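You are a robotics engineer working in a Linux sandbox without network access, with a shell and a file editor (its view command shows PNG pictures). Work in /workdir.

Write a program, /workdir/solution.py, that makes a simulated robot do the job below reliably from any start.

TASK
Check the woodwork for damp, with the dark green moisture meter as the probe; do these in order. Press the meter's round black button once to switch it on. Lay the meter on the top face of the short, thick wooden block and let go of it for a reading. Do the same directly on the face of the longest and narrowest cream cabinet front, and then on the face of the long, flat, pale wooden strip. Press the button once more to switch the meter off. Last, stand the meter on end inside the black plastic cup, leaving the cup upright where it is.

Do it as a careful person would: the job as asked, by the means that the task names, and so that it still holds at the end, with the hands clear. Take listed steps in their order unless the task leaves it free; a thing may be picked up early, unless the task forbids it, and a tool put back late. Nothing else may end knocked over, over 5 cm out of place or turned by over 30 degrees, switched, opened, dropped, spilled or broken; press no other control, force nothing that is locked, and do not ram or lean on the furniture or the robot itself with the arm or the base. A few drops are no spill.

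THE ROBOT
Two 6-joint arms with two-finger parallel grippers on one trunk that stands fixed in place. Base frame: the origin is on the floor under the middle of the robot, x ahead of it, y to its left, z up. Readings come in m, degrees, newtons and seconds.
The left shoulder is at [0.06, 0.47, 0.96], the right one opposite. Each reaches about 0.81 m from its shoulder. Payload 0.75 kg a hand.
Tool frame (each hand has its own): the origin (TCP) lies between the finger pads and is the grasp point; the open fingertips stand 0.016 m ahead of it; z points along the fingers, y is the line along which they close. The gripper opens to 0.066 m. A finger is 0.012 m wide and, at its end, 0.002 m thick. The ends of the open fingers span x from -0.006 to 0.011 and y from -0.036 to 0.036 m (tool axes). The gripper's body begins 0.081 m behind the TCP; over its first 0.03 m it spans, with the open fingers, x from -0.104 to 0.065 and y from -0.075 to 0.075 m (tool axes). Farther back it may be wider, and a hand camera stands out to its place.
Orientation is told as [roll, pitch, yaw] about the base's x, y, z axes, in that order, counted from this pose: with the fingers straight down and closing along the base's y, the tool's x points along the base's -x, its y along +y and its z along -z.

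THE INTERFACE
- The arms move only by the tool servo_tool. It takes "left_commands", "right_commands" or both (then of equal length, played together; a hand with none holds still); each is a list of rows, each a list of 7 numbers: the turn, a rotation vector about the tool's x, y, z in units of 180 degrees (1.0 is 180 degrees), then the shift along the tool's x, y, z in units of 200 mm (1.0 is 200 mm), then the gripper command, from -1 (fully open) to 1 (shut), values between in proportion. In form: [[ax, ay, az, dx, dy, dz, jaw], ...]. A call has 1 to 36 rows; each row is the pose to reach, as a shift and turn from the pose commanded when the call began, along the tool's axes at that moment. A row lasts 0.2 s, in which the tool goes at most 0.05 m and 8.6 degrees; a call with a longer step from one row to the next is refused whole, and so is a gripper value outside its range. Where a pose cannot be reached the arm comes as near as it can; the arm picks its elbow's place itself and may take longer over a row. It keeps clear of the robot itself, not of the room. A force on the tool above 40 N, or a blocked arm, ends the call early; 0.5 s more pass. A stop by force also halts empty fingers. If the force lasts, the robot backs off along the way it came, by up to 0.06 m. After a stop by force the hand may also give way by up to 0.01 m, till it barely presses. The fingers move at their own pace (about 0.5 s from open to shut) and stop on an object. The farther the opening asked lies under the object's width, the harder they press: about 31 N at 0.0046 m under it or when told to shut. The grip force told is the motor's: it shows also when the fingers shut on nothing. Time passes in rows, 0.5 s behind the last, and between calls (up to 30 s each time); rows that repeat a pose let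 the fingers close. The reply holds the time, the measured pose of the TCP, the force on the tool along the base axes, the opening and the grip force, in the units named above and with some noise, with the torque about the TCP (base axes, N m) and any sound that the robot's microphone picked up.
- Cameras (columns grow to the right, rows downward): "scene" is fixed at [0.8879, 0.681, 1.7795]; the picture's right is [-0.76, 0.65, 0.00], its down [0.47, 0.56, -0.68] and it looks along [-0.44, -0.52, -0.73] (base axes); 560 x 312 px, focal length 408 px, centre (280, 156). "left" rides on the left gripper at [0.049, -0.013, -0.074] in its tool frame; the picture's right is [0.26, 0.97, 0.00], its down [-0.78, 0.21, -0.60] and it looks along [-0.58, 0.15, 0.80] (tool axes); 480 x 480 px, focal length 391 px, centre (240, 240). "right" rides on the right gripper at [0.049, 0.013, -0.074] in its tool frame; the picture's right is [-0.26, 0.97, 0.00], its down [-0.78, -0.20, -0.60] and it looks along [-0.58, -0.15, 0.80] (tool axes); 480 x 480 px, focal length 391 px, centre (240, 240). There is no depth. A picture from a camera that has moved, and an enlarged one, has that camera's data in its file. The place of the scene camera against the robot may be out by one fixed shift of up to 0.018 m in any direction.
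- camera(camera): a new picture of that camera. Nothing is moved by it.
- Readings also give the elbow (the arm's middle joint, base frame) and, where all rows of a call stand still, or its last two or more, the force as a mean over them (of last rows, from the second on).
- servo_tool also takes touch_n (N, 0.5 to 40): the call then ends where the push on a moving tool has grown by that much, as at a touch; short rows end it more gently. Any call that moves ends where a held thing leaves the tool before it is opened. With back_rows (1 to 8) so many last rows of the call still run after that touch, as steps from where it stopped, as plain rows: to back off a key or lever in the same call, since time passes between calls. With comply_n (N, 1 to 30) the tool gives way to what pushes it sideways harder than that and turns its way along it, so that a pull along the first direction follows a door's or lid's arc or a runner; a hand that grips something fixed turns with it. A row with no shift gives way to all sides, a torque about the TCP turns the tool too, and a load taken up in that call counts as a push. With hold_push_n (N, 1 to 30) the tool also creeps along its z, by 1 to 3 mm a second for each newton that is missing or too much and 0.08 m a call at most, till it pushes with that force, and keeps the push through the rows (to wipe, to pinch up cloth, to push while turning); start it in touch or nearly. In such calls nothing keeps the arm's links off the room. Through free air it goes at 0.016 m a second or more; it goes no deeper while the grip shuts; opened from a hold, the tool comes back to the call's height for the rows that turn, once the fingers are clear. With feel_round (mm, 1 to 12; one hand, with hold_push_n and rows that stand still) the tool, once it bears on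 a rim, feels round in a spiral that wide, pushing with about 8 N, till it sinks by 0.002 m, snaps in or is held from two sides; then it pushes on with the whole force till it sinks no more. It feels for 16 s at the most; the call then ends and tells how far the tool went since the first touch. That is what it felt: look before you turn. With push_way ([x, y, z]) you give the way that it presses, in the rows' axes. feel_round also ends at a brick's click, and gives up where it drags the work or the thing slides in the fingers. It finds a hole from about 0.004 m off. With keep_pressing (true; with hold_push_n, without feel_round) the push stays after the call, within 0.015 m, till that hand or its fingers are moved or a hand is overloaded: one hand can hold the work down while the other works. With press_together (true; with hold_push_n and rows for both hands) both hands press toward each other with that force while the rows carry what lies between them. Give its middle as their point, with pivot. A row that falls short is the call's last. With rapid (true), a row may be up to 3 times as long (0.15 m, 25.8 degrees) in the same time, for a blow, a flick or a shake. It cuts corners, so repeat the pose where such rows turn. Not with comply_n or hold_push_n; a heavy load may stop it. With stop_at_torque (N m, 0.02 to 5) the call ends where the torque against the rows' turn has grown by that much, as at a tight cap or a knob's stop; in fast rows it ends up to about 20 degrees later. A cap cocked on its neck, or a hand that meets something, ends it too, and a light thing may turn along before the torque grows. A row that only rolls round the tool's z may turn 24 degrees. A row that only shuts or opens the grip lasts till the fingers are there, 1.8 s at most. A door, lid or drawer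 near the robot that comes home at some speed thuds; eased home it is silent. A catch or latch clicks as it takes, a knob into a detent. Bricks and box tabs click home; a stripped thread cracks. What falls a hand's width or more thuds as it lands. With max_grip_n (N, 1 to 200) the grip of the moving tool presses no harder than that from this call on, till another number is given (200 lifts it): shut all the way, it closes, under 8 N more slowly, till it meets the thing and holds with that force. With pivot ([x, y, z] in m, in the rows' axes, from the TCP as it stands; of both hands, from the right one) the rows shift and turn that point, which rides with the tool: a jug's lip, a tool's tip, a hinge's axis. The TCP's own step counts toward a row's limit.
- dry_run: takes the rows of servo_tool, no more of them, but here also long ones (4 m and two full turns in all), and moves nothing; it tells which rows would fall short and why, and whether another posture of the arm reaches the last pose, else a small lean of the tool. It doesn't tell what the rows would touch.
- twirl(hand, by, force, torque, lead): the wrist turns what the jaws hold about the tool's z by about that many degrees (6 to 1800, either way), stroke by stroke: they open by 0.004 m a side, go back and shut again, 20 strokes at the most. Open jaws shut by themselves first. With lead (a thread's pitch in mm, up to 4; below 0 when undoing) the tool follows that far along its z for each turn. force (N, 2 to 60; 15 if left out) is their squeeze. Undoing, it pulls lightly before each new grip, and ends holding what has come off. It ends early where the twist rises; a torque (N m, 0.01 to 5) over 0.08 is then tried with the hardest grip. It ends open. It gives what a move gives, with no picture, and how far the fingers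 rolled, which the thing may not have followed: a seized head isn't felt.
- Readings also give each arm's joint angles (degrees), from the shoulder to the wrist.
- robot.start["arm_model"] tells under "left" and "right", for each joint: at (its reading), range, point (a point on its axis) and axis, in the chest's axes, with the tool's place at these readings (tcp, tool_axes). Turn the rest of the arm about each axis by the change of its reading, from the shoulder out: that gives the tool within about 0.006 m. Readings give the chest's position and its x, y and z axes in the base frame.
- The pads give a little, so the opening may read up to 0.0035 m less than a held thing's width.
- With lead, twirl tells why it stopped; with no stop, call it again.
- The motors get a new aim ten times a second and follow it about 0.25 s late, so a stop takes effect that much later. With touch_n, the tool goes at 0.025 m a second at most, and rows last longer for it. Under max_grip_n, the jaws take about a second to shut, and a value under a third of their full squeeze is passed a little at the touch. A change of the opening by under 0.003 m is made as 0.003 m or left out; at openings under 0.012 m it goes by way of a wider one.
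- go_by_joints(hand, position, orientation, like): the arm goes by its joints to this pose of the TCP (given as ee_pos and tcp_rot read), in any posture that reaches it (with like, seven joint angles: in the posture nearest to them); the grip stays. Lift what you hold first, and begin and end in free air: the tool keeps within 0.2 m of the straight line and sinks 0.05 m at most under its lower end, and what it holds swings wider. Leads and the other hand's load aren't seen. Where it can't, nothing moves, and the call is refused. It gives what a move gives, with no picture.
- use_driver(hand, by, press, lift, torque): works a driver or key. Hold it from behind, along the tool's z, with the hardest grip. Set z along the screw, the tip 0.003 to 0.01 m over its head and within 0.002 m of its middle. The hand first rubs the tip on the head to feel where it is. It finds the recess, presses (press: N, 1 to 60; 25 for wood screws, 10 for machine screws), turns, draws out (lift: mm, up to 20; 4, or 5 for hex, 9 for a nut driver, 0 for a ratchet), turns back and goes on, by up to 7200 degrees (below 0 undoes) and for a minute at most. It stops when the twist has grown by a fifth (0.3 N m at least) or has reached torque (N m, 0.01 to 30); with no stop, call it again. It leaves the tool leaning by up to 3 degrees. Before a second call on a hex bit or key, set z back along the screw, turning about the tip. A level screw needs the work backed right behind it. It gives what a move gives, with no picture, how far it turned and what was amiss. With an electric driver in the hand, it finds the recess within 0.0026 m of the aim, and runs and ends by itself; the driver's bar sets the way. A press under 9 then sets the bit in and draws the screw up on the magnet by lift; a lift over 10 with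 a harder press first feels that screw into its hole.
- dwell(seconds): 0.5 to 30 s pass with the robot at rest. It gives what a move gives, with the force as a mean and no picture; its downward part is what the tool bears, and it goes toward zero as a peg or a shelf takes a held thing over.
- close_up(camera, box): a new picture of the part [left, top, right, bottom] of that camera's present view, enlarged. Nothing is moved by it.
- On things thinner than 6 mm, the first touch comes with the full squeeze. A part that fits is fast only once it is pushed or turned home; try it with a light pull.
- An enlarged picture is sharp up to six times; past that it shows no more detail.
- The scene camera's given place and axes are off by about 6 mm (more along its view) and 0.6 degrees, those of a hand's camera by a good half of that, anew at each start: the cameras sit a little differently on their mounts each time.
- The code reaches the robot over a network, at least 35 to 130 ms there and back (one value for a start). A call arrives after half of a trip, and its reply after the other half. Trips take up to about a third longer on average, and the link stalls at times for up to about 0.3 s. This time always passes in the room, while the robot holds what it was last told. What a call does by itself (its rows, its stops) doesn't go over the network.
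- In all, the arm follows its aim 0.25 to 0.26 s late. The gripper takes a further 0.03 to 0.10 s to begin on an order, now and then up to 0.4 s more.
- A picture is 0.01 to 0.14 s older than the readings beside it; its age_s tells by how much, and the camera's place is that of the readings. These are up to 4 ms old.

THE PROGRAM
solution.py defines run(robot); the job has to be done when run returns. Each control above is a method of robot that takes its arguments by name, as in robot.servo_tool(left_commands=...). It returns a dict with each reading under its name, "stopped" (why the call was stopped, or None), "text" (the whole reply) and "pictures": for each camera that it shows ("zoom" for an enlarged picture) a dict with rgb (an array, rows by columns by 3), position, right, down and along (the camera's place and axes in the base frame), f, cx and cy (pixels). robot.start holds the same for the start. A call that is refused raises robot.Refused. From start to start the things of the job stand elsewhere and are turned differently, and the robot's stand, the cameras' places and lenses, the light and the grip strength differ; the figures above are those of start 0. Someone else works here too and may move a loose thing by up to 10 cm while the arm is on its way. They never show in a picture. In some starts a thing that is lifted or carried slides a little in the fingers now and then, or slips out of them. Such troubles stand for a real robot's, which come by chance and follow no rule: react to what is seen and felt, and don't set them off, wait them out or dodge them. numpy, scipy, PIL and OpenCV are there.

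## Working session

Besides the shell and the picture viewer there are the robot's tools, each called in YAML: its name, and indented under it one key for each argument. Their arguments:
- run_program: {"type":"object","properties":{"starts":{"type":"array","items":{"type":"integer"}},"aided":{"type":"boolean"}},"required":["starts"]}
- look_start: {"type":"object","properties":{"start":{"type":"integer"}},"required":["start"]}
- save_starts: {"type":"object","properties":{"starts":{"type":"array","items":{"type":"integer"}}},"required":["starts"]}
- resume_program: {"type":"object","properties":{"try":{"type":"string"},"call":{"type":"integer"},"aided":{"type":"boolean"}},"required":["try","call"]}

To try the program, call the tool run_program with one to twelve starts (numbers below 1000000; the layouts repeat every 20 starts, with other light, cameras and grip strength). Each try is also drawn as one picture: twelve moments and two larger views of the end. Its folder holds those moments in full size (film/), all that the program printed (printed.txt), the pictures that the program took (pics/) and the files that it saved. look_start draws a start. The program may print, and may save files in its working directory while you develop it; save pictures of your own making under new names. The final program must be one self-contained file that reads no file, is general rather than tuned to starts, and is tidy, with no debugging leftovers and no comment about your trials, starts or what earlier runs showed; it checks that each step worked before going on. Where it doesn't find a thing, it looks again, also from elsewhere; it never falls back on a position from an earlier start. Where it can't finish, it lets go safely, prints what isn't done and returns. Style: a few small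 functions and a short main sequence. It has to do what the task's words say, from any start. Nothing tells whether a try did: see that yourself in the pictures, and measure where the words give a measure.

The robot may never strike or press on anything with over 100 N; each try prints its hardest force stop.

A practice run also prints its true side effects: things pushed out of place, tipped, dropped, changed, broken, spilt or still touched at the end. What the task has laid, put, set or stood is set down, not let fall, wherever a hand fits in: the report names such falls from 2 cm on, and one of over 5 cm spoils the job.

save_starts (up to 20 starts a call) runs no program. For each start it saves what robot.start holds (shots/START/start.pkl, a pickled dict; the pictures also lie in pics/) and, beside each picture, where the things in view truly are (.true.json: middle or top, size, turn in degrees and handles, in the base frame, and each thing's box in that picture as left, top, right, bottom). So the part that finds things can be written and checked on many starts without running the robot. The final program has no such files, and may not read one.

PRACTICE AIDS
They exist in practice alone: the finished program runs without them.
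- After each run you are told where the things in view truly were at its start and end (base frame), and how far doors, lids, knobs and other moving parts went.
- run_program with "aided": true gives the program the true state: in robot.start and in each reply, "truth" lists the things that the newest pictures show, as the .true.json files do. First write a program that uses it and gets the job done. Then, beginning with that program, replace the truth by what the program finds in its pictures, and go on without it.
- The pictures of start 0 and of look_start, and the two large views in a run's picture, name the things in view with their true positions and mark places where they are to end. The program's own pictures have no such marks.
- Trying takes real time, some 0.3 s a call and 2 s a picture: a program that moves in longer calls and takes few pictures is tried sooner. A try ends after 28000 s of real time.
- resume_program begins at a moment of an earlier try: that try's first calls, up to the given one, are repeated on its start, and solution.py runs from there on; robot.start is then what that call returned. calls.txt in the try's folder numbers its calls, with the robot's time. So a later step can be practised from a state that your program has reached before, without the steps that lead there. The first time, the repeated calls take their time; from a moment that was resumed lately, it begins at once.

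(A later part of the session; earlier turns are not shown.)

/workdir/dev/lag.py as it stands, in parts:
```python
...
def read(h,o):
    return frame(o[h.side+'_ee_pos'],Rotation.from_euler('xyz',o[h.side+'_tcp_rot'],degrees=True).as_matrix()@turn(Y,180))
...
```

```bash
cd /workdir; sed -n 1,480p dev/src.py
```

```text
"""Check the woodwork for damp with the moisture meter, then stand the meter in the cup.

Poses are 4x4 matrices in the base frame, lengths are in metres. A thing's origin is the middle
of its underside and its x axis runs along its length (the meter's toward the button end).
"""
import itertools

import cv2
import numpy as np
from numpy.linalg import inv, norm
from scipy.optimize import least_squares
from scipy.spatial import cKDTree
from scipy.spatial.transform import Rotation

X, Y, Z = np.eye(3)


class Mishap(Exception):
    """A step did not go as planned."""


# ---------------------------------------------------------------- geometry

def turn(axis, degrees):
    return Rotation.from_rotvec(np.radians(degrees) * axis).as_matrix()


def frame(position=0.0, rotation=np.eye(3)):
    pose = np.eye(4)
    pose[:3, :3], pose[:3, 3] = rotation, position
    return pose


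def screw(change):
    return frame(change[:3], Rotation.from_rotvec(change[3:]).as_matrix())


def hinge(point, axis, degrees):
    return frame(point, turn(axis, degrees)) @ frame(-point)


def apply(pose, points):
    return points @ pose[:3, :3].T + pose[:3, 3]


def raised(pose, height):
    return frame(height * Z) @ pose


def backed(pose, distance):
    return pose @ frame(-distance * Z)


def gap(pose, other):
    return norm(pose[:3, 3] - other[:3, 3])


def attitude(heading, lean):
    """Fingers down and leaning toward the heading, the camera behind them."""
    return turn(Z, heading) @ turn(Y, 180 - lean)


def ramp(value, low, high):
    return np.clip((value - low) / (high - low), 0, 1)


def slab(length, width, z, radius=0.0, x=0.0):
    """A level loop round a rectangle with rounded corners."""
    angles = np.radians(np.arange(4)[:, None] * 90 + np.linspace(0, 90, 7))
    corners = np.array([[1, 1], [-1, 1], [-1, -1], [1, -1]]) * [length / 2 - radius, width / 2 - radius]
    loop = (corners[:, None] + radius * np.dstack([np.cos(angles), np.sin(angles)])).reshape(-1, 2)
    return np.c_[loop + [x, 0], np.full(len(loop), z)]


def disc(radius, z, x=0.0):
    return slab(2 * radius, 2 * radius, z, radius, x)


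def box(low, high, step):
    """Points that fill a box."""
    spans = [np.linspace(a, b, int(np.ceil((b - a) / step)) + 1) for a, b in zip(low, high)]
    return np.stack(np.meshgrid(*spans), axis=-1).reshape(-1, 3)


def grid(middle, radius, step, z):
    span = np.arange(-round(radius / step), round(radius / step) + 1) * step
    return np.stack(np.broadcast_arrays(middle[0] + span, middle[1] + span[:, None], z), axis=-1)


def resample(loop, count):
    loop = np.vstack([loop, loop[:1]])
    arc = np.r_[0, np.cumsum(norm(np.diff(loop, axis=0), axis=1) + 1e-9)]
    return np.transpose([np.interp((np.arange(count) + 0.5) / count * arc[-1], arc, column) for column in loop.T])


def settle(misses, start, spread, scale):
    """Least squares that shrugs off outliers and keeps the unknowns within their usual spread."""
    def costs(values):
        miss = misses(values) / scale
        return np.r_[np.sign(miss) * np.sqrt(np.log1p(miss**2)), 2 * values / spread]
    return least_squares(costs, start, x_scale=spread, ftol=1e-4).x


# ---------------------------------------------------------------- shapes of the robot and the things

UPPER_ARM, FOREARM, WRIST, LONGEST_SPAN = 0.3059, 0.30, 0.20, 0.597
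TIP = np.array([0.004, 0, 0.014])
MIRROR = np.array([[1, -1, 1], [1, 1, 1]])
FINGER_OUTLINE = np.array([[0.018, 0.046, -0.02], [0.0096, 0.0337, 0.016], [-0.0007, 0.0334, 0.016], [-0.011, 0.0357, -0.02]])
FINGER_HULL = np.vstack([FINGER_OUTLINE, box((-0.023, 0.037, -0.06), (0.027, 0.061, -0.06), 1)])
FINGER = np.vstack([box((-wide, 0.033, z), (max(wide, 0.011), outer, z), 0.012) for z, wide, outer in [
    (0.016, 0.003, 0.036), (0.005, 0.009, 0.042), (-0.006, 0.014, 0.047), (-0.017, 0.018, 0.053),
    (-0.028, 0.021, 0.058), (-0.039, 0.024, 0.06), (-0.05, 0.027, 0.061), (-0.061, 0.027, 0.061)]])
GRIPPER = np.vstack([FINGER, FINGER * MIRROR[0], box((-0.022, -0.075, -0.097), (0.022, 0.075, -0.072), 0.015),
                     box((0.045, -0.026, -0.092), (0.066, 0.026, -0.07), 0.015),
                     box((-0.107, -0.024, -0.135), (-0.045, 0.024, -0.092), 0.025)])

WORK_AREA, WORK_RADIUS = np.array([0.5, 0, 0.85]), 0.45
BUTTON, DISPLAY, LABEL = np.array([[0.0148, 0, 0.035], [-0.0297, 0, 0.0268], [0.0502, 0, 0.0268]])


class Thing:
    """A convex body with a colour, and where it was last seen.

    Its marks are convex shapes on it, each with a shade: 1 if lighter than the rest, -1 if darker, else 0.
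    """

    def __init__(self, name, colour, body, marks=()):
        self.name, self.colour, self.body, self.marks = name, colour, np.vstack(body), list(marks)
        self.length, self.height = np.ptp(self.body[:, 0]), self.body[:, 2].max()
        self.pose = frame(WORK_AREA)

    def hull(self, pose=None):
        return apply(self.pose if pose is None else pose, np.vstack([self.body] + [shape for shape, _ in self.marks]))

    def top(self):
        """Points that cover its top face."""
        rim = self.body[self.body[:, 2] == self.height]
        return apply(self.pose, np.vstack([resample(rim * [k, k, 1], int(600 * self.length)) for k in (0.3, 0.65, 1)]))


def things():
    rounding = [(0.0063 * (1 - np.cos(angle)), 0.013 + side * (0.0067 + 0.0063 * np.sin(angle)))
                for angle in np.radians([0, 30, 60, 90]) for side in (-1, 1)]
    button = np.vstack([disc(0.0107, 0), disc(0.0107, -0.0085)]) + BUTTON
    return (Thing("meter", "green", [slab(0.12 - 2 * inset, 0.055 - 2 * inset, z, 0.01 - inset) for inset, z in rounding],
                  [(button, -1), (slab(0.0224, 0.0448, 0) + DISPLAY, 1), (slab(0.0103, 0.0413, 0) + LABEL, 0)]),
            Thing("block", "wood", [slab(0.12, 0.05, 0), slab(0.12, 0.05, 0.038)]),
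            Thing("strip", "wood", [slab(0.28, 0.066, 0.006), slab(0.28, 0.066, 0.019)]),
            Thing("cup", "black", [disc(0.033, 0.002), disc(0.0417, 0.095)], [(disc(0.0415, 0.095), 0)]),
            Thing("cabinet front", None, [slab(0.775, 0.24, 0.019)], [(slab(0.645, 0.11, 0.019), 0)]))


# ---------------------------------------------------------------- seeing

def camera_pose(picture):
    return frame(picture["position"], np.transpose([picture[axis] for axis in ("right", "down", "along")]))


def sample(image, pixels):
    return cv2.remap(image, (pixels - 0.5).astype("f4"), None, cv2.INTER_LINEAR)


class Shot:
    """A picture, its camera's pose, its colours (balanced on the pale bench) and which pixels count."""

    def __init__(self, picture, pose, hidden=(), cast=None):
        self.pose, self.focal, self.centre = pose, picture["f"], np.array([picture["cx"], picture["cy"]])
        self.grey = cv2.cvtColor(picture["rgb"], cv2.COLOR_RGB2GRAY)
        self.image = cv2.GaussianBlur(picture["rgb"].astype("f4"), (0, 0), 1.0)
        self.seen = np.ones(self.grey.shape, "f4")
        self.hide(hidden)
        tone = np.log(self.image + 6)
        pale = (tone.sum(axis=2) >= np.percentile(tone.sum(axis=2), 65)) & (picture["rgb"].max(axis=2) < 250)
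        white = np.median(tone[pale], axis=0)
        self.cast = white - white[1] if cast is None else cast
        red, green, blue = np.moveaxis(tone - white[1] - self.cast, 2, 0)
        self.colours = {"green": ramp(green - np.maximum(red, blue + 0.03), 0, 0.08) * ramp(green, 0, -0.3),
                        "wood": ramp(red - blue, 0.2, 0.4) * ramp(green, -1.4, -1.0),
                        "brown": ramp(red - green, 0.07, 0.14),
                        "black": ramp(np.maximum(red, green), -0.9, -1.3)}

    def project(self, points):
        local = apply(inv(self.pose), points)
        return self.centre + self.focal * local[..., :2] / np.maximum(local[..., 2:], 0.005)

    def hide(self, bodies):
        for body in bodies:
            hull = cv2.convexHull(self.project(body).astype("i4"))
            cv2.polylines(cv2.fillConvexPoly(self.seen, hull, 0), [hull], True, 0, len(self.seen) // 40)
        return self


def search(shots, thing, middle, radius, in_sight=0.8, step=0.004):
    """The level pose near the middle at which the thing's outline best encloses its colour, and how well."""
    level, size = middle[2] + thing.height / 2, thing.length / 2 + 0.01 + thing.height
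    plane, half = grid(middle, radius + size, step, level), int(size / step) + 4
    poses = [frame(middle, turn(Z, yaw)) for yaw in range(0, 180, 6)]
    sums = np.zeros((4, len(poses), *plane.shape[:2]), "f4")
    for shot in shots:
        pixels, eye = shot.project(plane), shot.pose[:3, 3]
        seen, colour = sample(shot.seen, pixels), sample(shot.colours[thing.colour] * shot.seen, pixels)
        if any(shade for _, shade in thing.marks):
            colour = cv2.morphologyEx(colour, cv2.MORPH_CLOSE, np.ones((7, 7))) * seen
        for i, pose in enumerate(poses):
            rays = apply(pose, thing.body) - eye
            shadow = (eye + rays * (level - eye[2]) / rays[:, 2:] - middle)[:, :2] / step + half
            inside = cv2.fillConvexPoly(np.zeros((2 * half + 1,) * 2, "f4"), cv2.convexHull(shadow.round().astype("i4")), 1)
            around = cv2.dilate(inside, np.ones((9, 9))) - inside
            for k, (image, kernel) in enumerate(itertools.product((colour, seen), (inside, around))):
                sums[k, i] += cv2.filter2D(image, -1, kernel / max(kernel.sum(), 1), borderType=cv2.BORDER_CONSTANT)
    score = sums[0] / np.maximum(sums[2], in_sight) - 1.5 * (sums[1] + 0.03) / (sums[3] + 0.06)
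    score[:, norm(plane[..., :2] - middle[:2], axis=2) > radius] = -1
    i, row, column = np.unravel_index(score.argmax(), score.shape)
    return frame([*plane[row, column, :2], middle[2]], poses[i][:3, :3]), score.max()


def search_lines(shots, thing, middle, radius, step=0.004):
    """The level pose near the middle at which the thing's outline and marks best lie along edges of the pictures."""
    half = int(norm(thing.body, axis=1).max() / step) + 2
    plane = grid(middle, radius + half * step, step, middle[2] + thing.height)
    views, grain = 1, 0  # directions are complex numbers with the angle doubled, so that opposite ones are alike
    for shot in shots:
        pixels = shot.project(plane)
        along_y, along_x = np.gradient(np.log(sample(shot.image, pixels) + 6), axis=(0, 1))
        slope, seen = ((along_x + 1j * along_y)**2).sum(axis=2), cv2.erode(sample(shot.seen, pixels), np.ones((5, 5)))
        views, grain = views + seen, grain + seen * np.exp(1j * np.angle(slope)) * np.minimum(np.abs(slope)**0.5, 0.1)
    grain = cv2.GaussianBlur(np.dstack([grain.real / views, grain.imag / views]).astype("f4"), (0, 0), 0.8)
    found = []
    for yaw in range(180):
        lines = np.zeros((2 * half + 1, 2 * half + 1, 2), "f4")
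        for loop in (thing.body, thing.marks[0][0]):
            x, y, _ = turn(Z, yaw) @ resample(loop, 1000).T / step + half + 0.5
            across = -np.exp(2j * np.angle(np.gradient(x + 1j * y)))
            lines[y.astype(int), x.astype(int)] = np.c_[across.real, across.imag]
        score = cv2.matchTemplate(grain, lines, cv2.TM_CCORR) / lines.any(axis=2).sum()
        row, column = np.unravel_index(score.argmax(), score.shape)
        found.append((score.max(), frame([*plane[row + half, column + half, :2], middle[2]], turn(Z, yaw))))
    return max(found, key=lambda pair: pair[0])[1]


def edges(shot, thing, pose, reach):
    """Points on the outlines of the thing and its marks, with the picture's edge next to each: place, normal, strength."""
    loops, shades = [], []
    for shape, shade in [(thing.body, 0)] + thing.marks:
        outline = shape[cv2.convexHull(shot.project(apply(pose, shape)).astype("f4"), returnPoints=False)[:, 0]]
        fine = resample(outline, int(np.ptp(outline, axis=0).sum() * 1200) + 60)
        arc = np.cumsum(norm(np.diff(shot.project(apply(pose, fine)), axis=0), axis=1))
        loops.append(fine[np.unique(arc // np.clip(arc[-1] / 20, 1, 6), return_index=True)[1]])
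        shades += [[shade]] * len(loops[-1])
    points, ahead = np.vstack(loops), np.vstack([np.roll(loop, -1, axis=0) for loop in loops])
    pixels = shot.project(apply(pose, points))
    along = shot.project(apply(pose, ahead)) - pixels
    along /= norm(along, axis=1, keepdims=True) + 1e-9
    inward, offsets = along[:, ::-1] * [-1, 1], np.arange(-reach - 1, reach + 1.1, 0.5)
    lines = pixels[:, None] + offsets[:, None] * inward[:, None]
    change = 2 * np.gradient(sum(sample(shot.image, lines + side * along[:, None]) for side in (-2, 0, 2)) / 3, axis=1)
    slope = norm(change, axis=2) * (change.sum(axis=2) * shades >= 0)
    before, here, after = slope[:, :-2], slope[:, 1:-1], slope[:, 2:]
    peak = here * (here >= before) * (here >= after) * (here > 1)
    best = np.arange(len(points)), (peak * np.exp(-2 * (offsets[1:-1] / reach)**2)).argmax(axis=1)
    fraction = (before - after)[best] / (4 * (before - 2 * here + after)[best] - 1e-6)
    offset = np.where(peak[best] > 0, offsets[1:-1][best[1]] + np.clip(fraction, -0.25, 0.25), 10 * reach)
    seen = sample(shot.seen, lines).min(axis=1) > 0.99
    return points[seen], (pixels + offset[:, None] * inward)[seen], inward[seen], ramp(peak[best], 1, 3.5)[seen]


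def stray(shot, thing, pose):
    """The share of the thing's colour round about its outline that lies outside of it."""
    colour = shot.colours[thing.colour] * shot.seen
    inside = cv2.fillConvexPoly(np.zeros_like(colour), cv2.convexHull(shot.project(apply(pose, thing.body)).astype("i4")), 1)
    return (colour * (cv2.dilate(inside, np.ones((61, 61))) - inside)).sum() / max((colour * inside).sum(), 1)


# How far a pose may be off its guess: along, and about, the thing's own axes.
SAME_LEVEL = (0.02, 0.02, 0.0003, 1e-5, 1e-5, 0.2)
ANY_LEVEL = (0.02, 0.02, 0.02, 1e-5, 1e-5, 0.2)
TILTED = (0.02, 0.02, 0.02, 0.2, 0.2, 0.2)
PINCHED = (0.01, 0.002, 0.005, 0.02, 0.15, 0.02)


def fit(shots, thing, guesses, spread):
    """The best of the guesses once refined on the pictures' edges, and the share of its lines that have an edge."""
    results = []
    for guess in guesses:
        change = np.zeros(6)
        zoom = np.mean([shot.focal / norm(shot.pose[:3, 3] - apply(guess, thing.height * Z)) for shot in shots])
        for reach in np.maximum(np.array([0.009, 0.005, 0.002, 0.001]) * zoom, 2):
            found = [edges(shot, thing, guess @ screw(change), reach) for shot in shots]

            def misses(change):
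                pose = guess @ screw(change)
                return np.concatenate([((shot.project(apply(pose, points)) - pixels) * normals).sum(axis=1)
                                       for shot, (points, pixels, normals, _) in zip(shots, found)])
            change = settle(misses, change, np.array(spread), reach / 3)
        pose, strengths = guess @ screw(change), np.concatenate([strength for *_, strength in found])
        quality = strengths[np.abs(misses(change)) < 0.75 * reach].sum() / max(len(strengths), 60)
        if thing.colour == "green":
            quality -= 2 * np.median([stray(shot, thing, pose) for shot in shots])
        results.append((pose, quality))
    return max(results, key=lambda result: result[1])


def recognise(shots, thing, radius):
    """Look for the thing round its last pose; if the pictures show it, bring that pose up to date."""
    for rises, spread, enough in (([0], SAME_LEVEL, 0.66), (np.arange(-0.04, 0.05, 0.02), ANY_LEVEL, 0.5)):
        found = [search(shots, thing, thing.pose[:3, 3] + rise * Z, radius) for rise in rises]
        best = max(score for _, score in found)
        guesses = [pose @ frame(0, turn(Z, yaw)) for pose, score in found if score > max(0.75 * best, 0.15) for yaw in (0, 180)]
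        note("rec", thing.name, np.round([s for _, s in found], 2))
        if guesses and track(shots, thing, guesses, spread, enough):
            return True
    return False


def track(shots, thing, guesses, spread, enough):
    """Fit the thing and, if the pictures show it, bring its pose up to date. Only a plain tilt is believed."""
    pose, quality = fit(shots, thing, guesses, spread)
    if spread is TILTED and pose[2, 2] > 0.99:
        level = frame(pose[:3, 3], turn(Z, np.degrees(np.arctan2(pose[1, 0], pose[0, 0]))))
        pose, quality = fit(shots, thing, [level], ANY_LEVEL)
    note_pose(thing, pose, quality)
    if quality > enough:
        thing.pose = pose
    return quality > enough


def display_lit(shot, meter):
    """Whether dark figures stand on the meter's display."""
    pixels = shot.project(apply(meter.pose, box((-0.007, -0.017, 0), (0.007, 0.017, 0), 0.0005) + DISPLAY))[None]
    dark, light = np.percentile(sample(shot.grey, pixels), (4, 60))
    note("display", round(dark / light, 2))
    return dark < 0.75 * light


def clutter(shots, middle, step=0.004):
    """Tops of the other things that stand about: where all views show bare wood or fine detail."""
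    space = np.array([grid(middle, 0.34, step, middle[2] + rise) for rise in np.arange(0, 0.088, step)])
    views = votes = 0
    for shot in shots:
        pixels = shot.project(space.reshape(-1, *space.shape[2:]))
        corners = cv2.cornerMinEigenVal(np.log(shot.image.mean(axis=2) + 15), 13)
        busy = np.maximum(ramp(np.sqrt(np.abs(corners)), 0.014, 0.028), shot.colours["brown"])
        views, votes = views + sample(shot.seen, pixels), votes + sample(busy * shot.seen, pixels)
    filled = (votes > np.maximum(views - 0.8, 2.2)).reshape(space.shape[:3])
    height = cv2.medianBlur(filled.sum(axis=0).astype("f4"), 3) * step
    return (space[0] + height[..., None] * Z)[height > 0.034]


def fingertips(lens, shots):
    """Where the fingertips show: theirs are the only edges that stay put from view to view."""
    still = np.median([np.hypot(*np.gradient(shot.image.mean(axis=2))) for shot in shots], axis=0)
    still = cv2.GaussianBlur(np.minimum(still, 8), (0, 0), 1.5)
    shifts = np.mgrid[-30:31, -30:31].reshape(2, -1).T
    for side in MIRROR:
        corners = lens.project(FINGER_OUTLINE * side)
        outline = np.vstack([np.linspace(corners[i], corners[i] + share * (corners[j] - corners[i]), 20)
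                             for i, j, share in ((1, 0, 0.4), (1, 2, 1), (2, 3, 0.4))])
        yield corners[1] + shifts[sample(still, outline + shifts[:, None]).sum(axis=1).argmax()]


def matches(shots):
    """For each two views, the rays (in camera axes) to details that both show."""
    sift, features = cv2.SIFT_create(contrastThreshold=0.01), {}
    for i, shot in enumerate(shots):
        keys, looks = sift.detectAndCompute(shot.grey, cv2.erode(shot.seen, np.ones((21, 21))).astype("u1"))
        if len(keys) > 1:
            rays = np.c_[(cv2.KeyPoint_convert(keys) + 0.25 - shot.centre) / shot.focal, np.ones(len(keys))]
            features[i] = rays / norm(rays, axis=1, keepdims=True), np.sqrt(looks / looks.sum(axis=1, keepdims=True))
    for (i, (rays, looks)), (j, (other_rays, other_looks)) in itertools.combinations(features.items(), 2):
        best = [a for a, b in cv2.BFMatcher().knnMatch(looks, other_looks, k=2) if a.distance < 0.8 * b.distance]
        yield i, j, rays[[match.queryIdx for match in best]], other_rays[[match.trainIdx for match in best]]


# ---------------------------------------------------------------- an arm with its gripper and camera

class Hand:
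    def __init__(self, robot, side):
        self.robot, self.side, self.reply, self.jaw = robot, side, robot.start, -1.0
        self.model = robot.start["arm_model"][side]
        self.chest = np.array(robot.start["chest position"])
        self.shoulder = self.chest + self.model["point"][1]
        self.errors = np.zeros(9)  # of the six joint readings and of the camera's aim, in radians
        self.mount = inv(self.pose()) @ camera_pose(robot.start["pictures"][side])
        self.cast = None
        self.home = frame(self.shoulder + [0.19, 0, 0.19], attitude(0, 0))

    def reading(self, reply):
        tilt = Rotation.from_euler("xyz", reply[self.side + "_tcp_rot"], degrees=True).as_matrix()
        return frame(reply[self.side + "_ee_pos"], tilt @ turn(Y, 180))

    def pose(self, reply=None):
        """The tool's pose as read, corrected for the errors of the joint readings."""
        reply, read, true = reply or self.reply, frame(self.chest), frame(self.chest)
        for joint, error in zip((0, 1, 3, 4, 5, 6), self.errors):
            point, axis = np.array(self.model["point"][joint]), np.array(self.model["axis"][joint])
            angle = reply[self.side + "_joint angles"][joint] - self.model["at"][joint]
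            read, true = read @ hinge(point, axis, angle), true @ hinge(point, axis, angle + np.degrees(error))
        return true @ inv(read) @ self.reading(reply)

    def eye(self, reply):
        return self.pose(reply) @ screw(np.r_[TIP, self.errors[6:]]) @ frame(-TIP) @ self.mount

    def photograph(self):
        self.reply = {**self.robot.dwell(seconds=0.5), **self.robot.camera(camera=self.side)}
        return self.reply

    def shot(self, reply=None):
        reply = reply or self.photograph()
        finger = FINGER_HULL - Y * (0.033 - reply[self.side + "_gripper_width"] / 2)
        fingers = [apply(self.pose(reply), finger * side) for side in MIRROR]
        return Shot(reply["pictures"][self.side], self.eye(reply), fingers, self.cast)

    def calibrate(self, replies):
        """Find the camera's mount from the fingertips, and the joints' errors from views that have to agree."""
        shots, lens = [self.shot(reply) for reply in replies], Shot(replies[0]["pictures"][self.side], self.mount)
        self.cast = np.median([shot.cast for shot in shots], axis=0)
        tips, pairs = list(fingertips(lens, shots)), list(matches(shots))
        shift = settle(lambda change: (lens.project(apply(screw(change), FINGER_OUTLINE[1] * MIRROR)) - tips).ravel() / 10,
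                       np.zeros(6), np.repeat([0.1, 0.15], 3), 1)
        self.mount = inv(screw(shift)) @ self.mount
        linked = np.eye(9)  # the wrist's errors turn the tool far more than they shift it
        linked[(0, 1, 2), (3, 4, 4)] = -0.37, 0.1, -0.25

        def misses(values):
            self.errors = linked @ values
            eyes, found = [self.eye(reply) for reply in replies], []
            for i, j, rays, other_rays in pairs:
                base, rays, other_rays = (eyes[i] - eyes[j])[:3, 3], rays @ eyes[i][:3, :3].T, other_rays @ eyes[j][:3, :3].T
                planes = np.cross(base, rays), np.cross(base, other_rays)
                found.append(lens.focal * (planes[0] * other_rays).sum(axis=1) / norm(np.hstack(planes), axis=1))
            return np.concatenate(found)
        values = np.zeros(9)
        for scale in (12, 6, 3, 1.5):
            values = settle(misses, values, np.repeat([0.002, 0.06, 0.004], 3), scale)
        note("cal", self.side, int((np.abs(misses(values)) < 1).sum()), (linked @ values * 1000).round())
        self.errors = linked @ values

    def posture(self, pose):
        """The wrist's distance from the shoulder, and its three joint angles, at this pose of the tool."""
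        wrist = backed(pose, WRIST)[:3, 3] - self.shoulder
        span = norm(wrist)
        bend = np.arccos(min(1, (span**2 + FOREARM**2 - UPPER_ARM**2) / (2 * span * FOREARM)))
        forearm = Rotation.from_euler("yz", [bend - np.arcsin(wrist[2] / span), np.arctan2(wrist[1], wrist[0])])
        m = forearm.as_matrix().T @ pose[:3, :3]
        return span, *np.degrees([np.arctan2(m[1, 2], -m[2, 2]), np.arccos(np.clip(m[0, 2], -1, 1)), np.arctan2(m[0, 1], -m[0, 0])])

    def slack(self, pose):
        """How far a pose lies within the arm's reach; a degree counts as a millimetre."""
        span, roll, pitch, spin = self.posture(pose)
        degrees = min(95 - abs(roll), 124 - pitch, pitch - 20, 165 - abs(spin), -100 * pose[2, 2] - 40)
        return min(LONGEST_SPAN - span, span - 0.3, degrees / 1000)

    def within_reach(self, pose):
        wrist = backed(pose, WRIST)[:3, 3] - self.shoulder
        room = np.sqrt(max(LONGEST_SPAN**2 - wrist[2]**2, 0.01))
        return frame(-wrist * [1, 1, 0] * max(0, 1 - room / norm(wrist[:2]))) @ pose

    def way(self, start, goal, pace):
        """Poses on a straight line from start to goal, with the wrist's last joint turning evenly."""
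        axis = np.cross(start[:3, 2], goal[:3, 2])
        axis, swing = axis / max(norm(axis), 1e-9), np.degrees(np.arctan2(norm(axis), start[:3, 2] @ goal[:3, 2]))
        spins = [self.posture(self.within_reach(pose))[3] for pose in (start, goal)]

        def between(share):
            pose = self.within_reach(frame((start + share * (goal - start))[:3, 3], turn(axis, share * swing) @ start[:3, :3]))
            return pose @ frame(0, turn(Z, np.interp(share, (0, 1), spins) - self.posture(pose)[3]))
        trial = np.array([between(share) for share in np.linspace(0, 1, 13)])
        steps = inv(trial[:-1]) @ trial[1:]
        turns = np.degrees(Rotation.from_matrix(steps[:, :3, :3]).magnitude())
        count = int(12 * max(norm(steps[:, :3, 3], axis=1).max() / pace, turns.max() / min(7.5, 250 * pace))) + 1
        return [between(row / count) for row in range(1, count + 1)]

    def servo(self, rows):
        self.reply = self.robot.servo_tool(**{self.side + "_commands": [[*row, self.jaw] for row in rows]})

    def move(self, goal, pace):
        """One move toward the goal. With the arm stretched out, friction alone can stop it, which is no mishap."""
        start, held = self.pose(), self.holds()
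        way = np.array(self.way(start, goal, pace)[:36])
```

```bash
cd /workdir; sed -n 480,920p dev/src.py; cat dev/build.py; cat dev/tail.py
```

```text
        way = np.array(self.way(start, goal, pace)[:36])
        turns = Rotation.from_matrix(start[:3, :3].T @ way[:, :3, :3]).as_rotvec()
        shifts = (way - start)[:, :3, 3] @ self.reading(self.reply)[:3, :3]
        self.servo(np.c_[turns / np.pi, shifts / 0.2].tolist())
        if held and not self.holds():
            raise Mishap("the meter slipped from the fingers")
        if self.reply["stopped"] and self.posture(start)[0] < 0.57 and self.posture(goal)[0] < 0.57:
            raise Mishap("the arm was stopped on its way")

    def miss(self, goal):
        """How far the tool is off a pose; being too high counts least."""
        pose, goal = self.pose(), self.within_reach(goal)
        off, angle = (pose - goal)[:3, 3], Rotation.from_matrix(pose[:3, :3].T @ goal[:3, :3]).magnitude()
        return max(norm(off[:2]), -off[2] / 1.5, off[2] / 4, angle / 10)

    def go(self, goal, tolerance, pace=0.03):
        """The soft joints fall short, so move again until the readings are at the goal."""
        for _ in range(6):
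            if self.miss(goal) < tolerance:
                return
            self.move(goal, pace)
        if self.miss(goal) > tolerance + 0.006:
            raise Mishap("the hand does not get to its place")

    def sink(self, goal, beyond):
        """Step down to the goal and a little beyond, or until the tool bears on something; tells its offset from the goal.

        The joints are soft, so a step that the tool does not follow adds only a few newtons.
        """
        above, owed = (self.pose() - goal)[2, 3], 0
        while above > -beyond and owed < 0.06:
            step = 0.012 if above > 0.012 else 0.005
            self.move(raised(goal, above - step) if above > 0.012 else raised(self.pose(), -step), 0.004)
            sunk = above - (self.pose() - goal)[2, 3]
            above, owed = above - sunk, owed + step - sunk
            if sunk < 0.002 and self.reply[self.side + "_force"][2] > 11:
                break
        note("sink", round(owed * 1000), ((self.pose() - goal)[:3, 3] * 1000).round(1), self.reply[self.side + "_force"])
        return (self.pose() - goal)[:3, 3]

    def tap(self, depth):
        """Down and up again, briskly: a button that is eased through its switching point can switch twice."""
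        down = -self.reading(self.reply)[2, :3]
        depths = [*np.arange(0.01, depth, 0.01), depth, depth, depth - 0.048, depth - 0.09]
        self.servo([[0, 0, 0, *down * row / 0.2] for row in depths])

    def grip(self, shut):
        self.jaw = 1.0 if shut else -1.0
        self.servo([[0.0] * 6] * 5)

    def holds(self):
        return self.jaw > 0 and self.reply[self.side + "_gripper_width"] > 0.045

    def vantages(self, thing, distance, tilts):
        """The poses within reach from which the camera looks down on the thing."""
        views = (frame(apply(thing.pose, thing.height / 2 * Z), turn(Z, azimuth) @ turn(Y, 180 - tilt) @ turn(Z, roll))
                 for tilt in tilts for azimuth in range(0, 360, 30) for roll in range(0, 360, 30))
        poses = [pose for pose in (backed(view, distance) @ inv(self.mount) for view in views) if self.slack(pose) > 0.014]
        if not poses:
            raise Mishap(f"the {thing.name} is out of reach")
        return poses

    def variety(self, poses, count):
        """Some of the poses, as unlike each other as can be."""
        traits = np.array([[*(pose @ self.mount)[:3, 2] * 200, *np.multiply(self.posture(pose)[1:], (0.7, 0.5, 0.7))] for pose in poses])
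        chosen = [traits[:, 2].argmin()]
        while len(chosen) < count:
            chosen.append(cKDTree(traits[chosen]).query(traits)[0].argmax())
        return sorted((poses[i] for i in chosen), key=lambda pose: self.posture(pose)[3])


# ---------------------------------------------------------------- the bench and what is done on it

HOVER = 0.04
STAND_OFF = frame([0.035, 0, -0.085])  # from here the camera has a good view of where the fingers work
SLIDES = [frame(0.007 * steps * X) for steps in range(-4, 5)]
SIDESTEPS = [frame(0.007 * steps * Y) for steps in (0, -1, 1)]
ROCKS = [hinge(0.013 * Z, axis, degrees) for axis, degrees in ((X, 0), (X, -12), (X, 12), (Y, -8), (Y, 8))]


def grips(offsets, leans):
    """(cost, tool pose in the meter's frame) for pinching the meter's sides, so far behind its middle."""
    return [(200 * abs(offset) + 0.03 * lean, frame(0, turn(Z, end)) @ frame([-offset, 0, 0.009], attitude(0, lean)) @ frame(-TIP))
            for offset in offsets for lean in leans for end in (0, 180)]


class Bench:
    def __init__(self, robot):
        self.robot, self.left, self.right = robot, Hand(robot, "left"), Hand(robot, "right")
        self.meter, self.block, self.strip, self.cup, self.front = things()
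        self.clutter = np.zeros((0, 3))
        self.held = None  # the meter's pose in the frame of the tool that holds it

    # finding things

    def overview(self):
        picture = self.robot.camera(camera="scene")["pictures"]["scene"]
        return Shot(picture, camera_pose(picture), [apply(hand.pose(), self.outline(hand)) for hand in (self.left, self.right)])

    def outline(self, hand):
        """Points of the gripper and of what it holds, in the tool's frame."""
        return np.vstack([GRIPPER, self.meter.hull(self.held)]) if hand.holds() else GRIPPER

    def spot(self, thing, shot):
        """Roughly place a thing anywhere in the work area, from the scene camera."""
        shot.hide([self.strip.hull()] if thing is self.block else [])
        thing.pose = search([shot], thing, WORK_AREA, WORK_RADIUS, step=0.005)[0]

    def locate(self, hand, thing):
        """Look at a thing from near by; failing that from farther off, and wherever the scene camera sees its like."""
        tried = []
        for attempt in range(4):
            if attempt > 1:
                self.travel(hand, hand.home)
                self.spot(thing, self.overview().hide(tried))
                tried.append(thing.hull())
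            spin = hand.posture(hand.pose())[3]
            poses = hand.vantages(thing, 0.19 + thing.length / 2 + 0.08 * (attempt > 0), (8, 18, 28, 36, 45))
            self.travel(hand, min(poses, key=lambda pose: (pose @ hand.mount)[2, 2] + abs(hand.posture(pose)[3] - spin) / 1000))
            shot = hand.shot().hide([] if thing is self.meter else [self.meter.hull()])
            if recognise([shot], thing, 0.13):
                return shot
        raise Mishap(f"the {thing.name} is not to be found")

    def views(self, hand, thing):
        """Calibrate a hand on views of a thing and its surroundings, and return them."""
        replies = []
        for pose in hand.variety(hand.vantages(thing, 0.38, (8, 18, 28, 36)), 7):
            hand.go(pose, 0.03)
            replies.append(hand.photograph())
        hand.calibrate(replies)
        return [hand.shot(reply) for reply in replies]

    def find_front(self, shots):
        """The long, narrow front lies under the strip, which also ties the scene camera to the hand's views."""
        overview, middle = self.overview(), self.strip.pose[:3, 3]
        overview.pose[:3, 3] += middle - search([overview], self.strip, middle, 0.04)[0][:3, 3]
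        guess = search_lines(shots + [overview], self.front, middle - 0.011 * Z, 0.25)
        if not track(shots, self.front, [guess @ side for side in SIDESTEPS], ANY_LEVEL, 0.35):
            raise Mishap("the cabinet front is not to be found")

    def survey(self):
        for hand in (self.left, self.right):
            hand.go(hand.home, 0.03)
        overview, known = self.overview(), (self.meter, self.cup, self.strip, self.block)
        for thing in known:
            self.spot(thing, overview)

        shots = self.views(self.left, self.strip)
        if not recognise(shots, self.strip, 0.1):
            self.locate(self.left, self.strip)
            shots = self.views(self.left, self.strip)
        self.left.go(self.left.home, 0.03)
        self.find_front(shots)

        between = Thing("meter", None, [disc(0.01, 0.026)])
        between.pose = frame(0.6 * self.meter.pose[:3, 3] + 0.4 * self.block.pose[:3, 3])
        shots = self.views(self.right, between)
        for thing in (self.meter, self.block, self.cup):
            if not recognise(shots, thing, 0.13):
                self.locate(self.right, thing)
        middle = np.r_[between.pose[:2, 3], self.meter.pose[2, 3]]
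        self.clutter = clutter([shot.hide(thing.hull() for thing in known) for shot in shots], middle)
        for thing in known:
            self.clutter = self.clutter[cKDTree(thing.top()[:, :2]).query(self.clutter[:, :2])[0] > 0.015]

    # choosing poses and ways

    def clearance(self, but=None):
        """A function that tells how near some points come to what stands on the bench."""
        tops = np.vstack([self.clutter] + [thing.top() for thing in (self.block, self.strip, self.cup) if thing is not but])
        filled = np.vstack([tops - depth * Z for depth in np.arange(0, 0.1, 0.008)])
        tree = cKDTree(filled[filled[:, 2] > WORK_AREA[2] - 0.01])
        return lambda points: min(0.04, tree.query(points, distance_upper_bound=0.04)[0].min())

    @staticmethod
    def strain(hand, pose, clearance, load=np.zeros((0, 3)), rise=0.015):
        """The cost of working at a pose: it grows near obstacles and is endless out of reach."""
        slack = min(hand.slack(near) for near in (pose, raised(pose, rise), pose @ STAND_OFF))
        if slack < 0:
            return np.inf
        room = clearance(np.vstack([load] + [apply(backed(pose, distance), GRIPPER) for distance in (0, 0.025, 0.05)]))
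        return max(0, 20 - 1000 * room)**2 / 10 + max(0, 20 - 1000 * slack) / 4

    def entry(self, support):
        """From how far above its place the meter has to come straight down."""
        return 0.015 + (self.cup.height if support is self.cup else 0)

    def plan(self, hand, grips, support, places):
        """The cheapest of the grips together with the cheapest of the places that go with it."""
        around, beside, best = self.clearance(), self.clearance(but=support), (np.inf, None, None)
        for cost, grip in grips:
            cost += 0 if hand.holds() else self.strain(hand, self.meter.pose @ grip, around)
            for extra, place in places:
                if cost + extra < best[0]:
                    strain = self.strain(hand, place @ grip, beside, apply(place, self.meter.body), self.entry(support))
                    strain += 2 * norm((place - self.meter.pose)[:3, 0])
                    best = min(best, (cost + extra + strain, grip, place), key=lambda plan: plan[0])
        if best[1] is None:
            raise Mishap(f"the meter or the {support.name} is out of reach")
        note("plan", hand.side, support.name, round(best[0], 1), "lean", round(np.degrees(np.arccos(-best[1][2, 2]))), "tip", apply(best[1], TIP).round(3), "posture", np.round(hand.posture(best[2] @ best[1]), 2))
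        return best[1:]

    def travel(self, hand, goal):
        """Go up, across and down to the goal, no higher than it takes to clear what stands between."""
        start, clearance, body = hand.pose(), self.clearance(), self.outline(hand)
        for height in np.arange(min(start[2, 3], goal[2, 3]), max(start[2, 3], goal[2, 3], 1.1) + 0.01, 0.01):
            ends = [raised(pose, max(0, height - pose[2, 3])) for pose in (start, goal)]
            swept = np.vstack([apply(pose, body) for pose in hand.way(*ends, 0.02)])
            if clearance(swept) > 0.03 and swept[:, 2].min() > WORK_AREA[2] + 0.035:
                break
        pace = 0.02 if hand.holds() else 0.03
        for pose, tolerance in zip((*ends, goal), (0.007, 0.012, 0.005 if hand.holds() else 0.012)):
            hand.go(pose, tolerance, pace)

    # handling the meter

    def confirm(self, shot):
        """Whether a look from close by shows the meter about where it is thought to lie."""
        expected = self.meter.pose
        guess = fit([shot], self.meter, [expected @ slide @ side for slide in SLIDES for side in SIDESTEPS], ANY_LEVEL)[0]
        return track([shot], self.meter, [guess @ rock for rock in ROCKS], TILTED, 0.52) and gap(self.meter.pose, expected) < 0.018

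    def approach(self, hand, grip):
        """Stop short of a pose on the meter, and look whether the meter is still there."""
        self.travel(hand, self.meter.pose @ grip @ STAND_OFF)
        if not self.confirm(hand.shot()):
            raise Mishap("the meter is not where it was")
        return self.meter.pose @ grip

    def take(self, hand, grip):
        goal = self.approach(hand, grip)
        hand.go(raised(goal, HOVER), 0.004, 0.01)
        if hand.sink(goal, -0.002)[2] > 0.01:
            raise Mishap("the fingers do not get down beside the meter")
        hand.grip(True)
        self.held = inv(hand.pose()) @ self.meter.pose
        self.held[1, 3] = 0
        if not hand.holds():
            raise Mishap("the fingers missed the meter")

    def check_hold(self, hand):
        """See how the meter sits in the fingers now; the farther it seems to have slid, the plainer that has to show."""
        shot, tool = hand.shot(), hand.pose()
        if not hand.holds():
            raise Mishap("the meter slipped from the fingers")
        expected = self.meter.hull(tool @ self.held)
        fits = [fit([shot], self.meter, [raised(tool, -sag) @ hinge(TIP, Y, tilt) @ self.held @ slide], PINCHED)
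                for sag in (0, 0.007) for tilt in (0, -10, 10) for slide in SLIDES[1:-1]]
        pose, quality = max(fits, key=lambda found: found[1] - 10 * norm(self.meter.hull(found[0]) - expected, axis=1).mean())
        note("hold", round(quality, 2), ((inv(tool @ self.held) @ pose)[:3, 3] * 1000).round(1), Rotation.from_matrix((inv(tool @ self.held) @ pose)[:3, :3]).as_rotvec(degrees=True).round(1))
        note_pose(self.meter, pose, quality)
        if quality > 0.55:
            self.held = inv(tool) @ pose
        return shot

    def set_down(self, hand, place, beyond=0.015):
        """Lower the meter until it bears, let go and draw back."""
        off = hand.sink(place @ inv(self.held), beyond)
        if abs(off[2]) > 0.015 or norm(off[:2]) > 0.014:
            raise Mishap("the meter did not come to rest where it should")
        self.meter.pose = frame(off * [1, 1, 0]) @ place
        self.let_go(hand)

    @staticmethod
    def let_go(hand):
        """Ease off before opening, and rise before drawing back, so that the fingers stay off the support."""
        hand.move(raised(hand.pose(), 0.01), 0.006)
        hand.grip(False)
        pose = hand.pose()
        hand.go(raised(pose, 0.025), 0.008, 0.008)
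        hand.go(pose @ STAND_OFF, 0.012, 0.01)

    def recover(self, hand):
        """After a mishap: put the meter back if it is still held, and get the open hand clear."""
        if hand.holds():
            try:
                self.travel(hand, raised(self.meter.pose @ inv(self.held), HOVER))
                self.set_down(hand, self.meter.pose)
            except Mishap:
                if hand.holds():
                    hand.sink(raised(hand.pose(), -0.2), 0)
        elif hand.jaw > 0:
            self.meter.pose = frame([*hand.pose()[:2, 3], self.front.top()[0, 2]])
        hand.grip(False)
        hand.move(raised(hand.pose(), 0.06), 0.01)

    def park(self, hand):
        if hand.jaw > 0:
            self.recover(hand)
        self.travel(hand, hand.home)

    def carry(self, hand, support, places, grips):
        """Bring the meter over one of the places on a support, which may be moved meanwhile; returns that place."""
        self.locate(hand, self.meter)
        if support.colour:
            self.locate(hand, support)
            before = search([self.overview()], support, support.pose[:3, 3], 0.04, 0.3)[0]
        grip, place = self.plan(hand, grips, support, places())
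        self.take(hand, grip)
        for _ in range(3):
            self.travel(hand, raised(place @ inv(self.held), self.entry(support) + 0.025))
            if support.colour != "wood":
                return place
            shot = self.overview()
            (_, stayed), (now, moved) = (search([shot], support, before[:3, 3], radius, 0.3) for radius in (0.009, 0.12))
            note("watch", support.name, round(stayed, 2), round(moved, 2), ((now - before)[:2, 3] * 1000).round())
            if moved < max(stayed + 0.12, 0.35):
                return place
            support.pose, before = frame(support.pose[:3, 3] + (now - before)[:3, 3], now[:3, :3]), now
            place = self.plan(hand, [(0, inv(self.held))], support, places())[1]
        raise Mishap(f"the {support.name} does not stay put")

    # the steps

    def lit(self, hand):
        return display_lit(self.locate(hand, self.meter), self.meter)

    def switch(self, hand, on):
        """Press the button, unless the display shows that this is done already."""
        if self.lit(hand) == on:
            return
        around = self.clearance()
        presses = [(0.2 * lean, frame(BUTTON, attitude(heading, lean)) @ frame([-0.007, 0, -0.016]))
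                   for lean in (0, 15, 30) for heading in range(0, 360, 30)]
        costs = [cost + self.strain(hand, self.meter.pose @ press, around) + abs(hand.posture(self.meter.pose @ press)[3]) / 100
                 for cost, press in presses]
        if min(costs) == np.inf:
            raise Mishap("the button is out of reach")
        goal = self.approach(hand, presses[np.argmin(costs)][1])
        hand.grip(True)
        hand.go(raised(goal, HOVER), 0.004, 0.01)
        overshoot = min(0.016, 0.033 * gap(goal, frame(hand.shoulder)))  # the arm is stiffer near its shoulder
        hand.tap(hand.sink(goal, -0.024)[2] + overshoot)
        hand.go(raised(goal, HOVER + 0.02), 0.012, 0.01)
        hand.grip(False)
        if self.lit(hand) != on:
            raise Mishap("the display did not change")

    def lay(self, hand, support, places):
        """Lay the meter on a support, leave it for a reading and see that it lies there."""
        place = self.carry(hand, support, places, grips((0, -0.012, 0.012, -0.024, 0.024, -0.036, 0.036), (0, 10, 20, 26, 32, 38, 45)))
        self.check_hold(hand)
        self.set_down(hand, place)
        self.robot.dwell(seconds=2)
        if not self.confirm(hand.shot()):
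            self.locate(hand, self.meter)
        miss = (self.meter.pose - place)[:3, 3]
        note("laid", (miss * 1000).round(1))
        if norm(miss[:2]) > 0.02 or abs(miss[2]) > 0.012 or self.meter.pose[2, 2] < 0.99:
            raise Mishap(f"the meter does not lie well on the {support.name}")

    def cup_shows(self, shot, meter_pose):
        """Whether the cup's rim shows round the meter about where it is thought to be."""
        guesses = [frame(shift) @ self.cup.pose for shift in box((-0.008, -0.008, 0), (0.008, 0.008, 0), 0.008)]
        return track([shot.hide([self.meter.hull(meter_pose)])], self.cup, guesses, SAME_LEVEL, 0.6)

    def cup_filled(self, shot):
        """Whether the meter's green shows in the mouth of the cup."""
        mouth = np.vstack([disc(radius, self.cup.height) for radius in (0.008, 0.016, 0.024)])
        note("green", sample(shot.colours["green"], shot.project(apply(self.cup.pose, mouth))[None]).mean())
        return sample(shot.colours["green"], shot.project(apply(self.cup.pose, mouth))[None]).mean() > 0.3

    def stow(self, hand):
        """Stand the meter in the cup, unless it is there already, and see that both stand."""
        if self.cup_filled(self.locate(hand, self.cup)):
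            return
        self.carry(hand, self.cup, self.in_cup, grips((0.038,), (35, 40)))
        shot, now = self.check_hold(hand), hand.pose() @ self.held
        if not self.cup_shows(shot, now):
            raise Mishap("the cup does not show under the meter")
        place = min((pose for _, pose in self.in_cup()), key=lambda pose: norm((pose - now)[:3, :3]))
        goal = place @ inv(self.held)
        hand.go(raised(goal, self.cup.height + 0.03), 0.004, 0.01)
        over_rim = apply(goal, TIP)[2] - self.cup.top()[0, 2]
        self.set_down(hand, place, over_rim - 0.011)  # fingers that open inside the cup would carry it off
        shot = hand.shot()
        if not (self.cup_shows(shot, self.meter.pose) and self.cup_filled(shot)):
            raise Mishap("the meter does not stand in the cup")

    # where the meter may go, as (cost, pose)

    def shared(self, pose):
        """A cost that is least where both hands reach."""
        return 100 * max(norm(pose[:3, 3] - hand.shoulder) for hand in (self.left, self.right)), pose

    def on_block(self):
        return [(130 * abs(x) + 4 * abs(np.sin(np.radians(yaw))), self.block.pose @ frame([x, 0, self.block.height], turn(Z, yaw)))
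                for x in (0, -0.015, 0.015) for yaw in range(0, 360, 15)]

    def on_frame(self):
        return [self.shared(self.front.pose @ frame([x, y, self.front.height], turn(Z, yaw)))
                for x in np.arange(-0.3, 0.31, 0.02) for y in (-0.0875, 0.0875) for yaw in (0, 180)]

    def on_panel(self):
        return [(30 * abs(x), self.front.pose @ frame([x, 0, 0.011], turn(Z, yaw)))
                for x in np.arange(-0.24, 0.25, 0.02) for yaw in (0, 180)]

    def on_strip(self):
        return [self.shared(self.strip.pose @ frame([x, 0, self.strip.height], turn(Z, yaw)))
                for x in np.arange(-0.075, 0.08, 0.015) for yaw in (0, 180)]

    def in_cup(self):
        middle = self.cup.pose[:3, 3] + (self.meter.length / 2 + 0.004) * Z
        return [(0, frame(middle, turn(Z, yaw) @ turn(Y, pitch)) @ frame(-self.meter.height / 2 * Z))
                for yaw in range(0, 360, 10) for pitch in (-90, 90)]


def persist(bench, hand, step, *arguments):
    """Try a step until it has worked; tells the last mishap if it never does."""
    trouble = None
    for _ in range(6):
        try:
            if trouble:
                bench.recover(hand)
            return step(*arguments)
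        except (Mishap, bench.robot.Refused) as mishap:
            trouble = str(mishap)
            note("MISHAP", trouble)
    return trouble


def run(robot):
    bench = Bench(robot)
    left, right = bench.left, bench.right
    steps = [("finding the things", right, bench.survey),
             ("switching the meter on", right, bench.switch, right, True),
             ("the reading on the block", right, bench.lay, right, bench.block, bench.on_block),
             ("the reading on the cabinet front", right, bench.lay, right, bench.front, bench.on_frame),
             ("the reading on its panel", left, bench.lay, left, bench.front, bench.on_panel),
             ("the reading on the strip", left, bench.lay, left, bench.strip, bench.on_strip),
             ("switching the meter off", right, bench.switch, right, False),
             ("standing the meter in the cup", right, bench.stow, right)]
    for number, (name, hand, *step) in enumerate(steps):
        note("==", name)
        trouble = persist(bench, hand, *step)
        if trouble or number + 1 == len(steps) or steps[number + 1][1] is not hand:
            persist(bench, hand, bench.park, hand)
        if trouble:
            print(f"Stopped: {trouble}. Not done: {', '.join(left_over[0] for left_over in steps[number:])}.")
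            return
import sys,re
s=open('dev/src.py').read()
if 'final' in sys.argv:
    s=''.join(l for l in s.splitlines(True) if not re.match(r'\s*note(_pose)?\(',l))
    open('solution.py','w').write(s)
else:
    s+=open('dev/tail.py').read()
    open('solution.py','w').write(s); open('dev/cur2.py','w').write(s)


# ---- development only
import pickle as _pk, time as _tm
np.set_printoptions(linewidth=200, suppress=True)
_S = {"truth": {}, "log": [], "notes": [], "t": 0}
_NAMES = {"meter": "moisture meter", "block": "glued corner block", "strip": "maple stile", "cup": "black plastic cup", "cabinet front": "narrow cabinet front"}
def note(*a):
    line = f"[{len(_S['log'])} {_S['t']:.0f}s] " + " ".join(str(x) for x in a)
    _S["notes"].append(line)
    if a[0] in ("MISHAP",): print(line[:160])
def note_pose(thing, pose, q):
    t = _S["truth"].get(_NAMES[thing.name]); mid = apply(pose, thing.height / 2 * Z)
    yaw = np.degrees(np.arctan2(pose[1, 0], pose[0, 0]))
    s = f"{thing.name} q {q:.2f} at {mid.round(3)} yaw {yaw:.0f}"
    if t: s += f" err {((mid - t['centre']) * 1000).round(1)} {(yaw - t['yaw'] + 45) % 90 - 45:.1f} tilt {t.get('tilt')}"
    note("   ", s)
class _Rec:
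    def __init__(s, r): s.r, s.start, s.Refused = r, r.start, r.Refused
    def __getattr__(s, name):
        def f(**k):
            out = getattr(s.r, name)(**k)
            if out.get("truth"): _S["truth"] = {t["name"]: t for t in out["truth"]}
            _S["t"] = out.get("t", _S["t"])
            keep = dict(out); keep["pictures"] = {c: {**p, "rgb": cv2.imencode(".png", p["rgb"])[1]} for c, p in (out.get("pictures") or {}).items()}
            _S["log"].append((name, k, keep))
            if out.get("stopped") and "as much as was asked" not in out["stopped"]: note("STOP", out["stopped"][:100])
            if out.get("heard"): note("heard", out["heard"])
            return out
        return f
_run, _Bench = run, Bench
class Bench(_Bench):
    def __init__(s, r): super().__init__(r); _S["bench"] = s
def run(robot):
    t0 = _tm.process_time()
    try: _run(_Rec(robot))
    finally:
        b = _S.get("bench"); note("cpu", round(_tm.process_time() - t0))
        open("notes.txt", "w").write("\n".join(_S["notes"]) + "\n")
        _pk.dump((robot.start, _S["log"], {h.side: (h.errors, h.mount, h.cast) for h in (b.left, b.right)}, b.clutter), open("log.pkl", "wb"))
```

```bash
cd /workdir; python3 dev/build.py; python3 -c "import ast;ast.parse(open('solution.py').read())"; cat dev/chk.py; ls runs | tail -3
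```

```text
import sys; sys.path.insert(0,'dev')
from rl import *
def check(nm):
    r=Run(nm); out=[]
    for n,(name,k,o) in enumerate(r.log,1):
        if name=='dwell' and k['seconds']==2:
            T=r.truth(n+2); m=T['moisture meter']; z=m['foot_top_z'][0]
            s='glued corner block' if z>.885 else 'maple stile' if z>.864 else 'narrow cabinet front'
            p=frame([*T[s]['centre'][:2],0],turn(Z,T[s]['yaw'])); d=apply(inv(p),np.array([*m['centre'][:2],0]))
            out.append(f"{s.split()[-1]} z{z*1000:.0f} ({d[0]*1000:.0f},{d[1]*1000:.0f}) {(m['yaw']+90-T[s]['yaw']+90)%180-90:.0f}° t{m['tilt']}")
    return out
for f in sorted(glob.glob(f'runs/{sys.argv[1]}*')): print(f[9:],' | '.join(check(f[5:])))
024_start154
024_start156
024_start159
```

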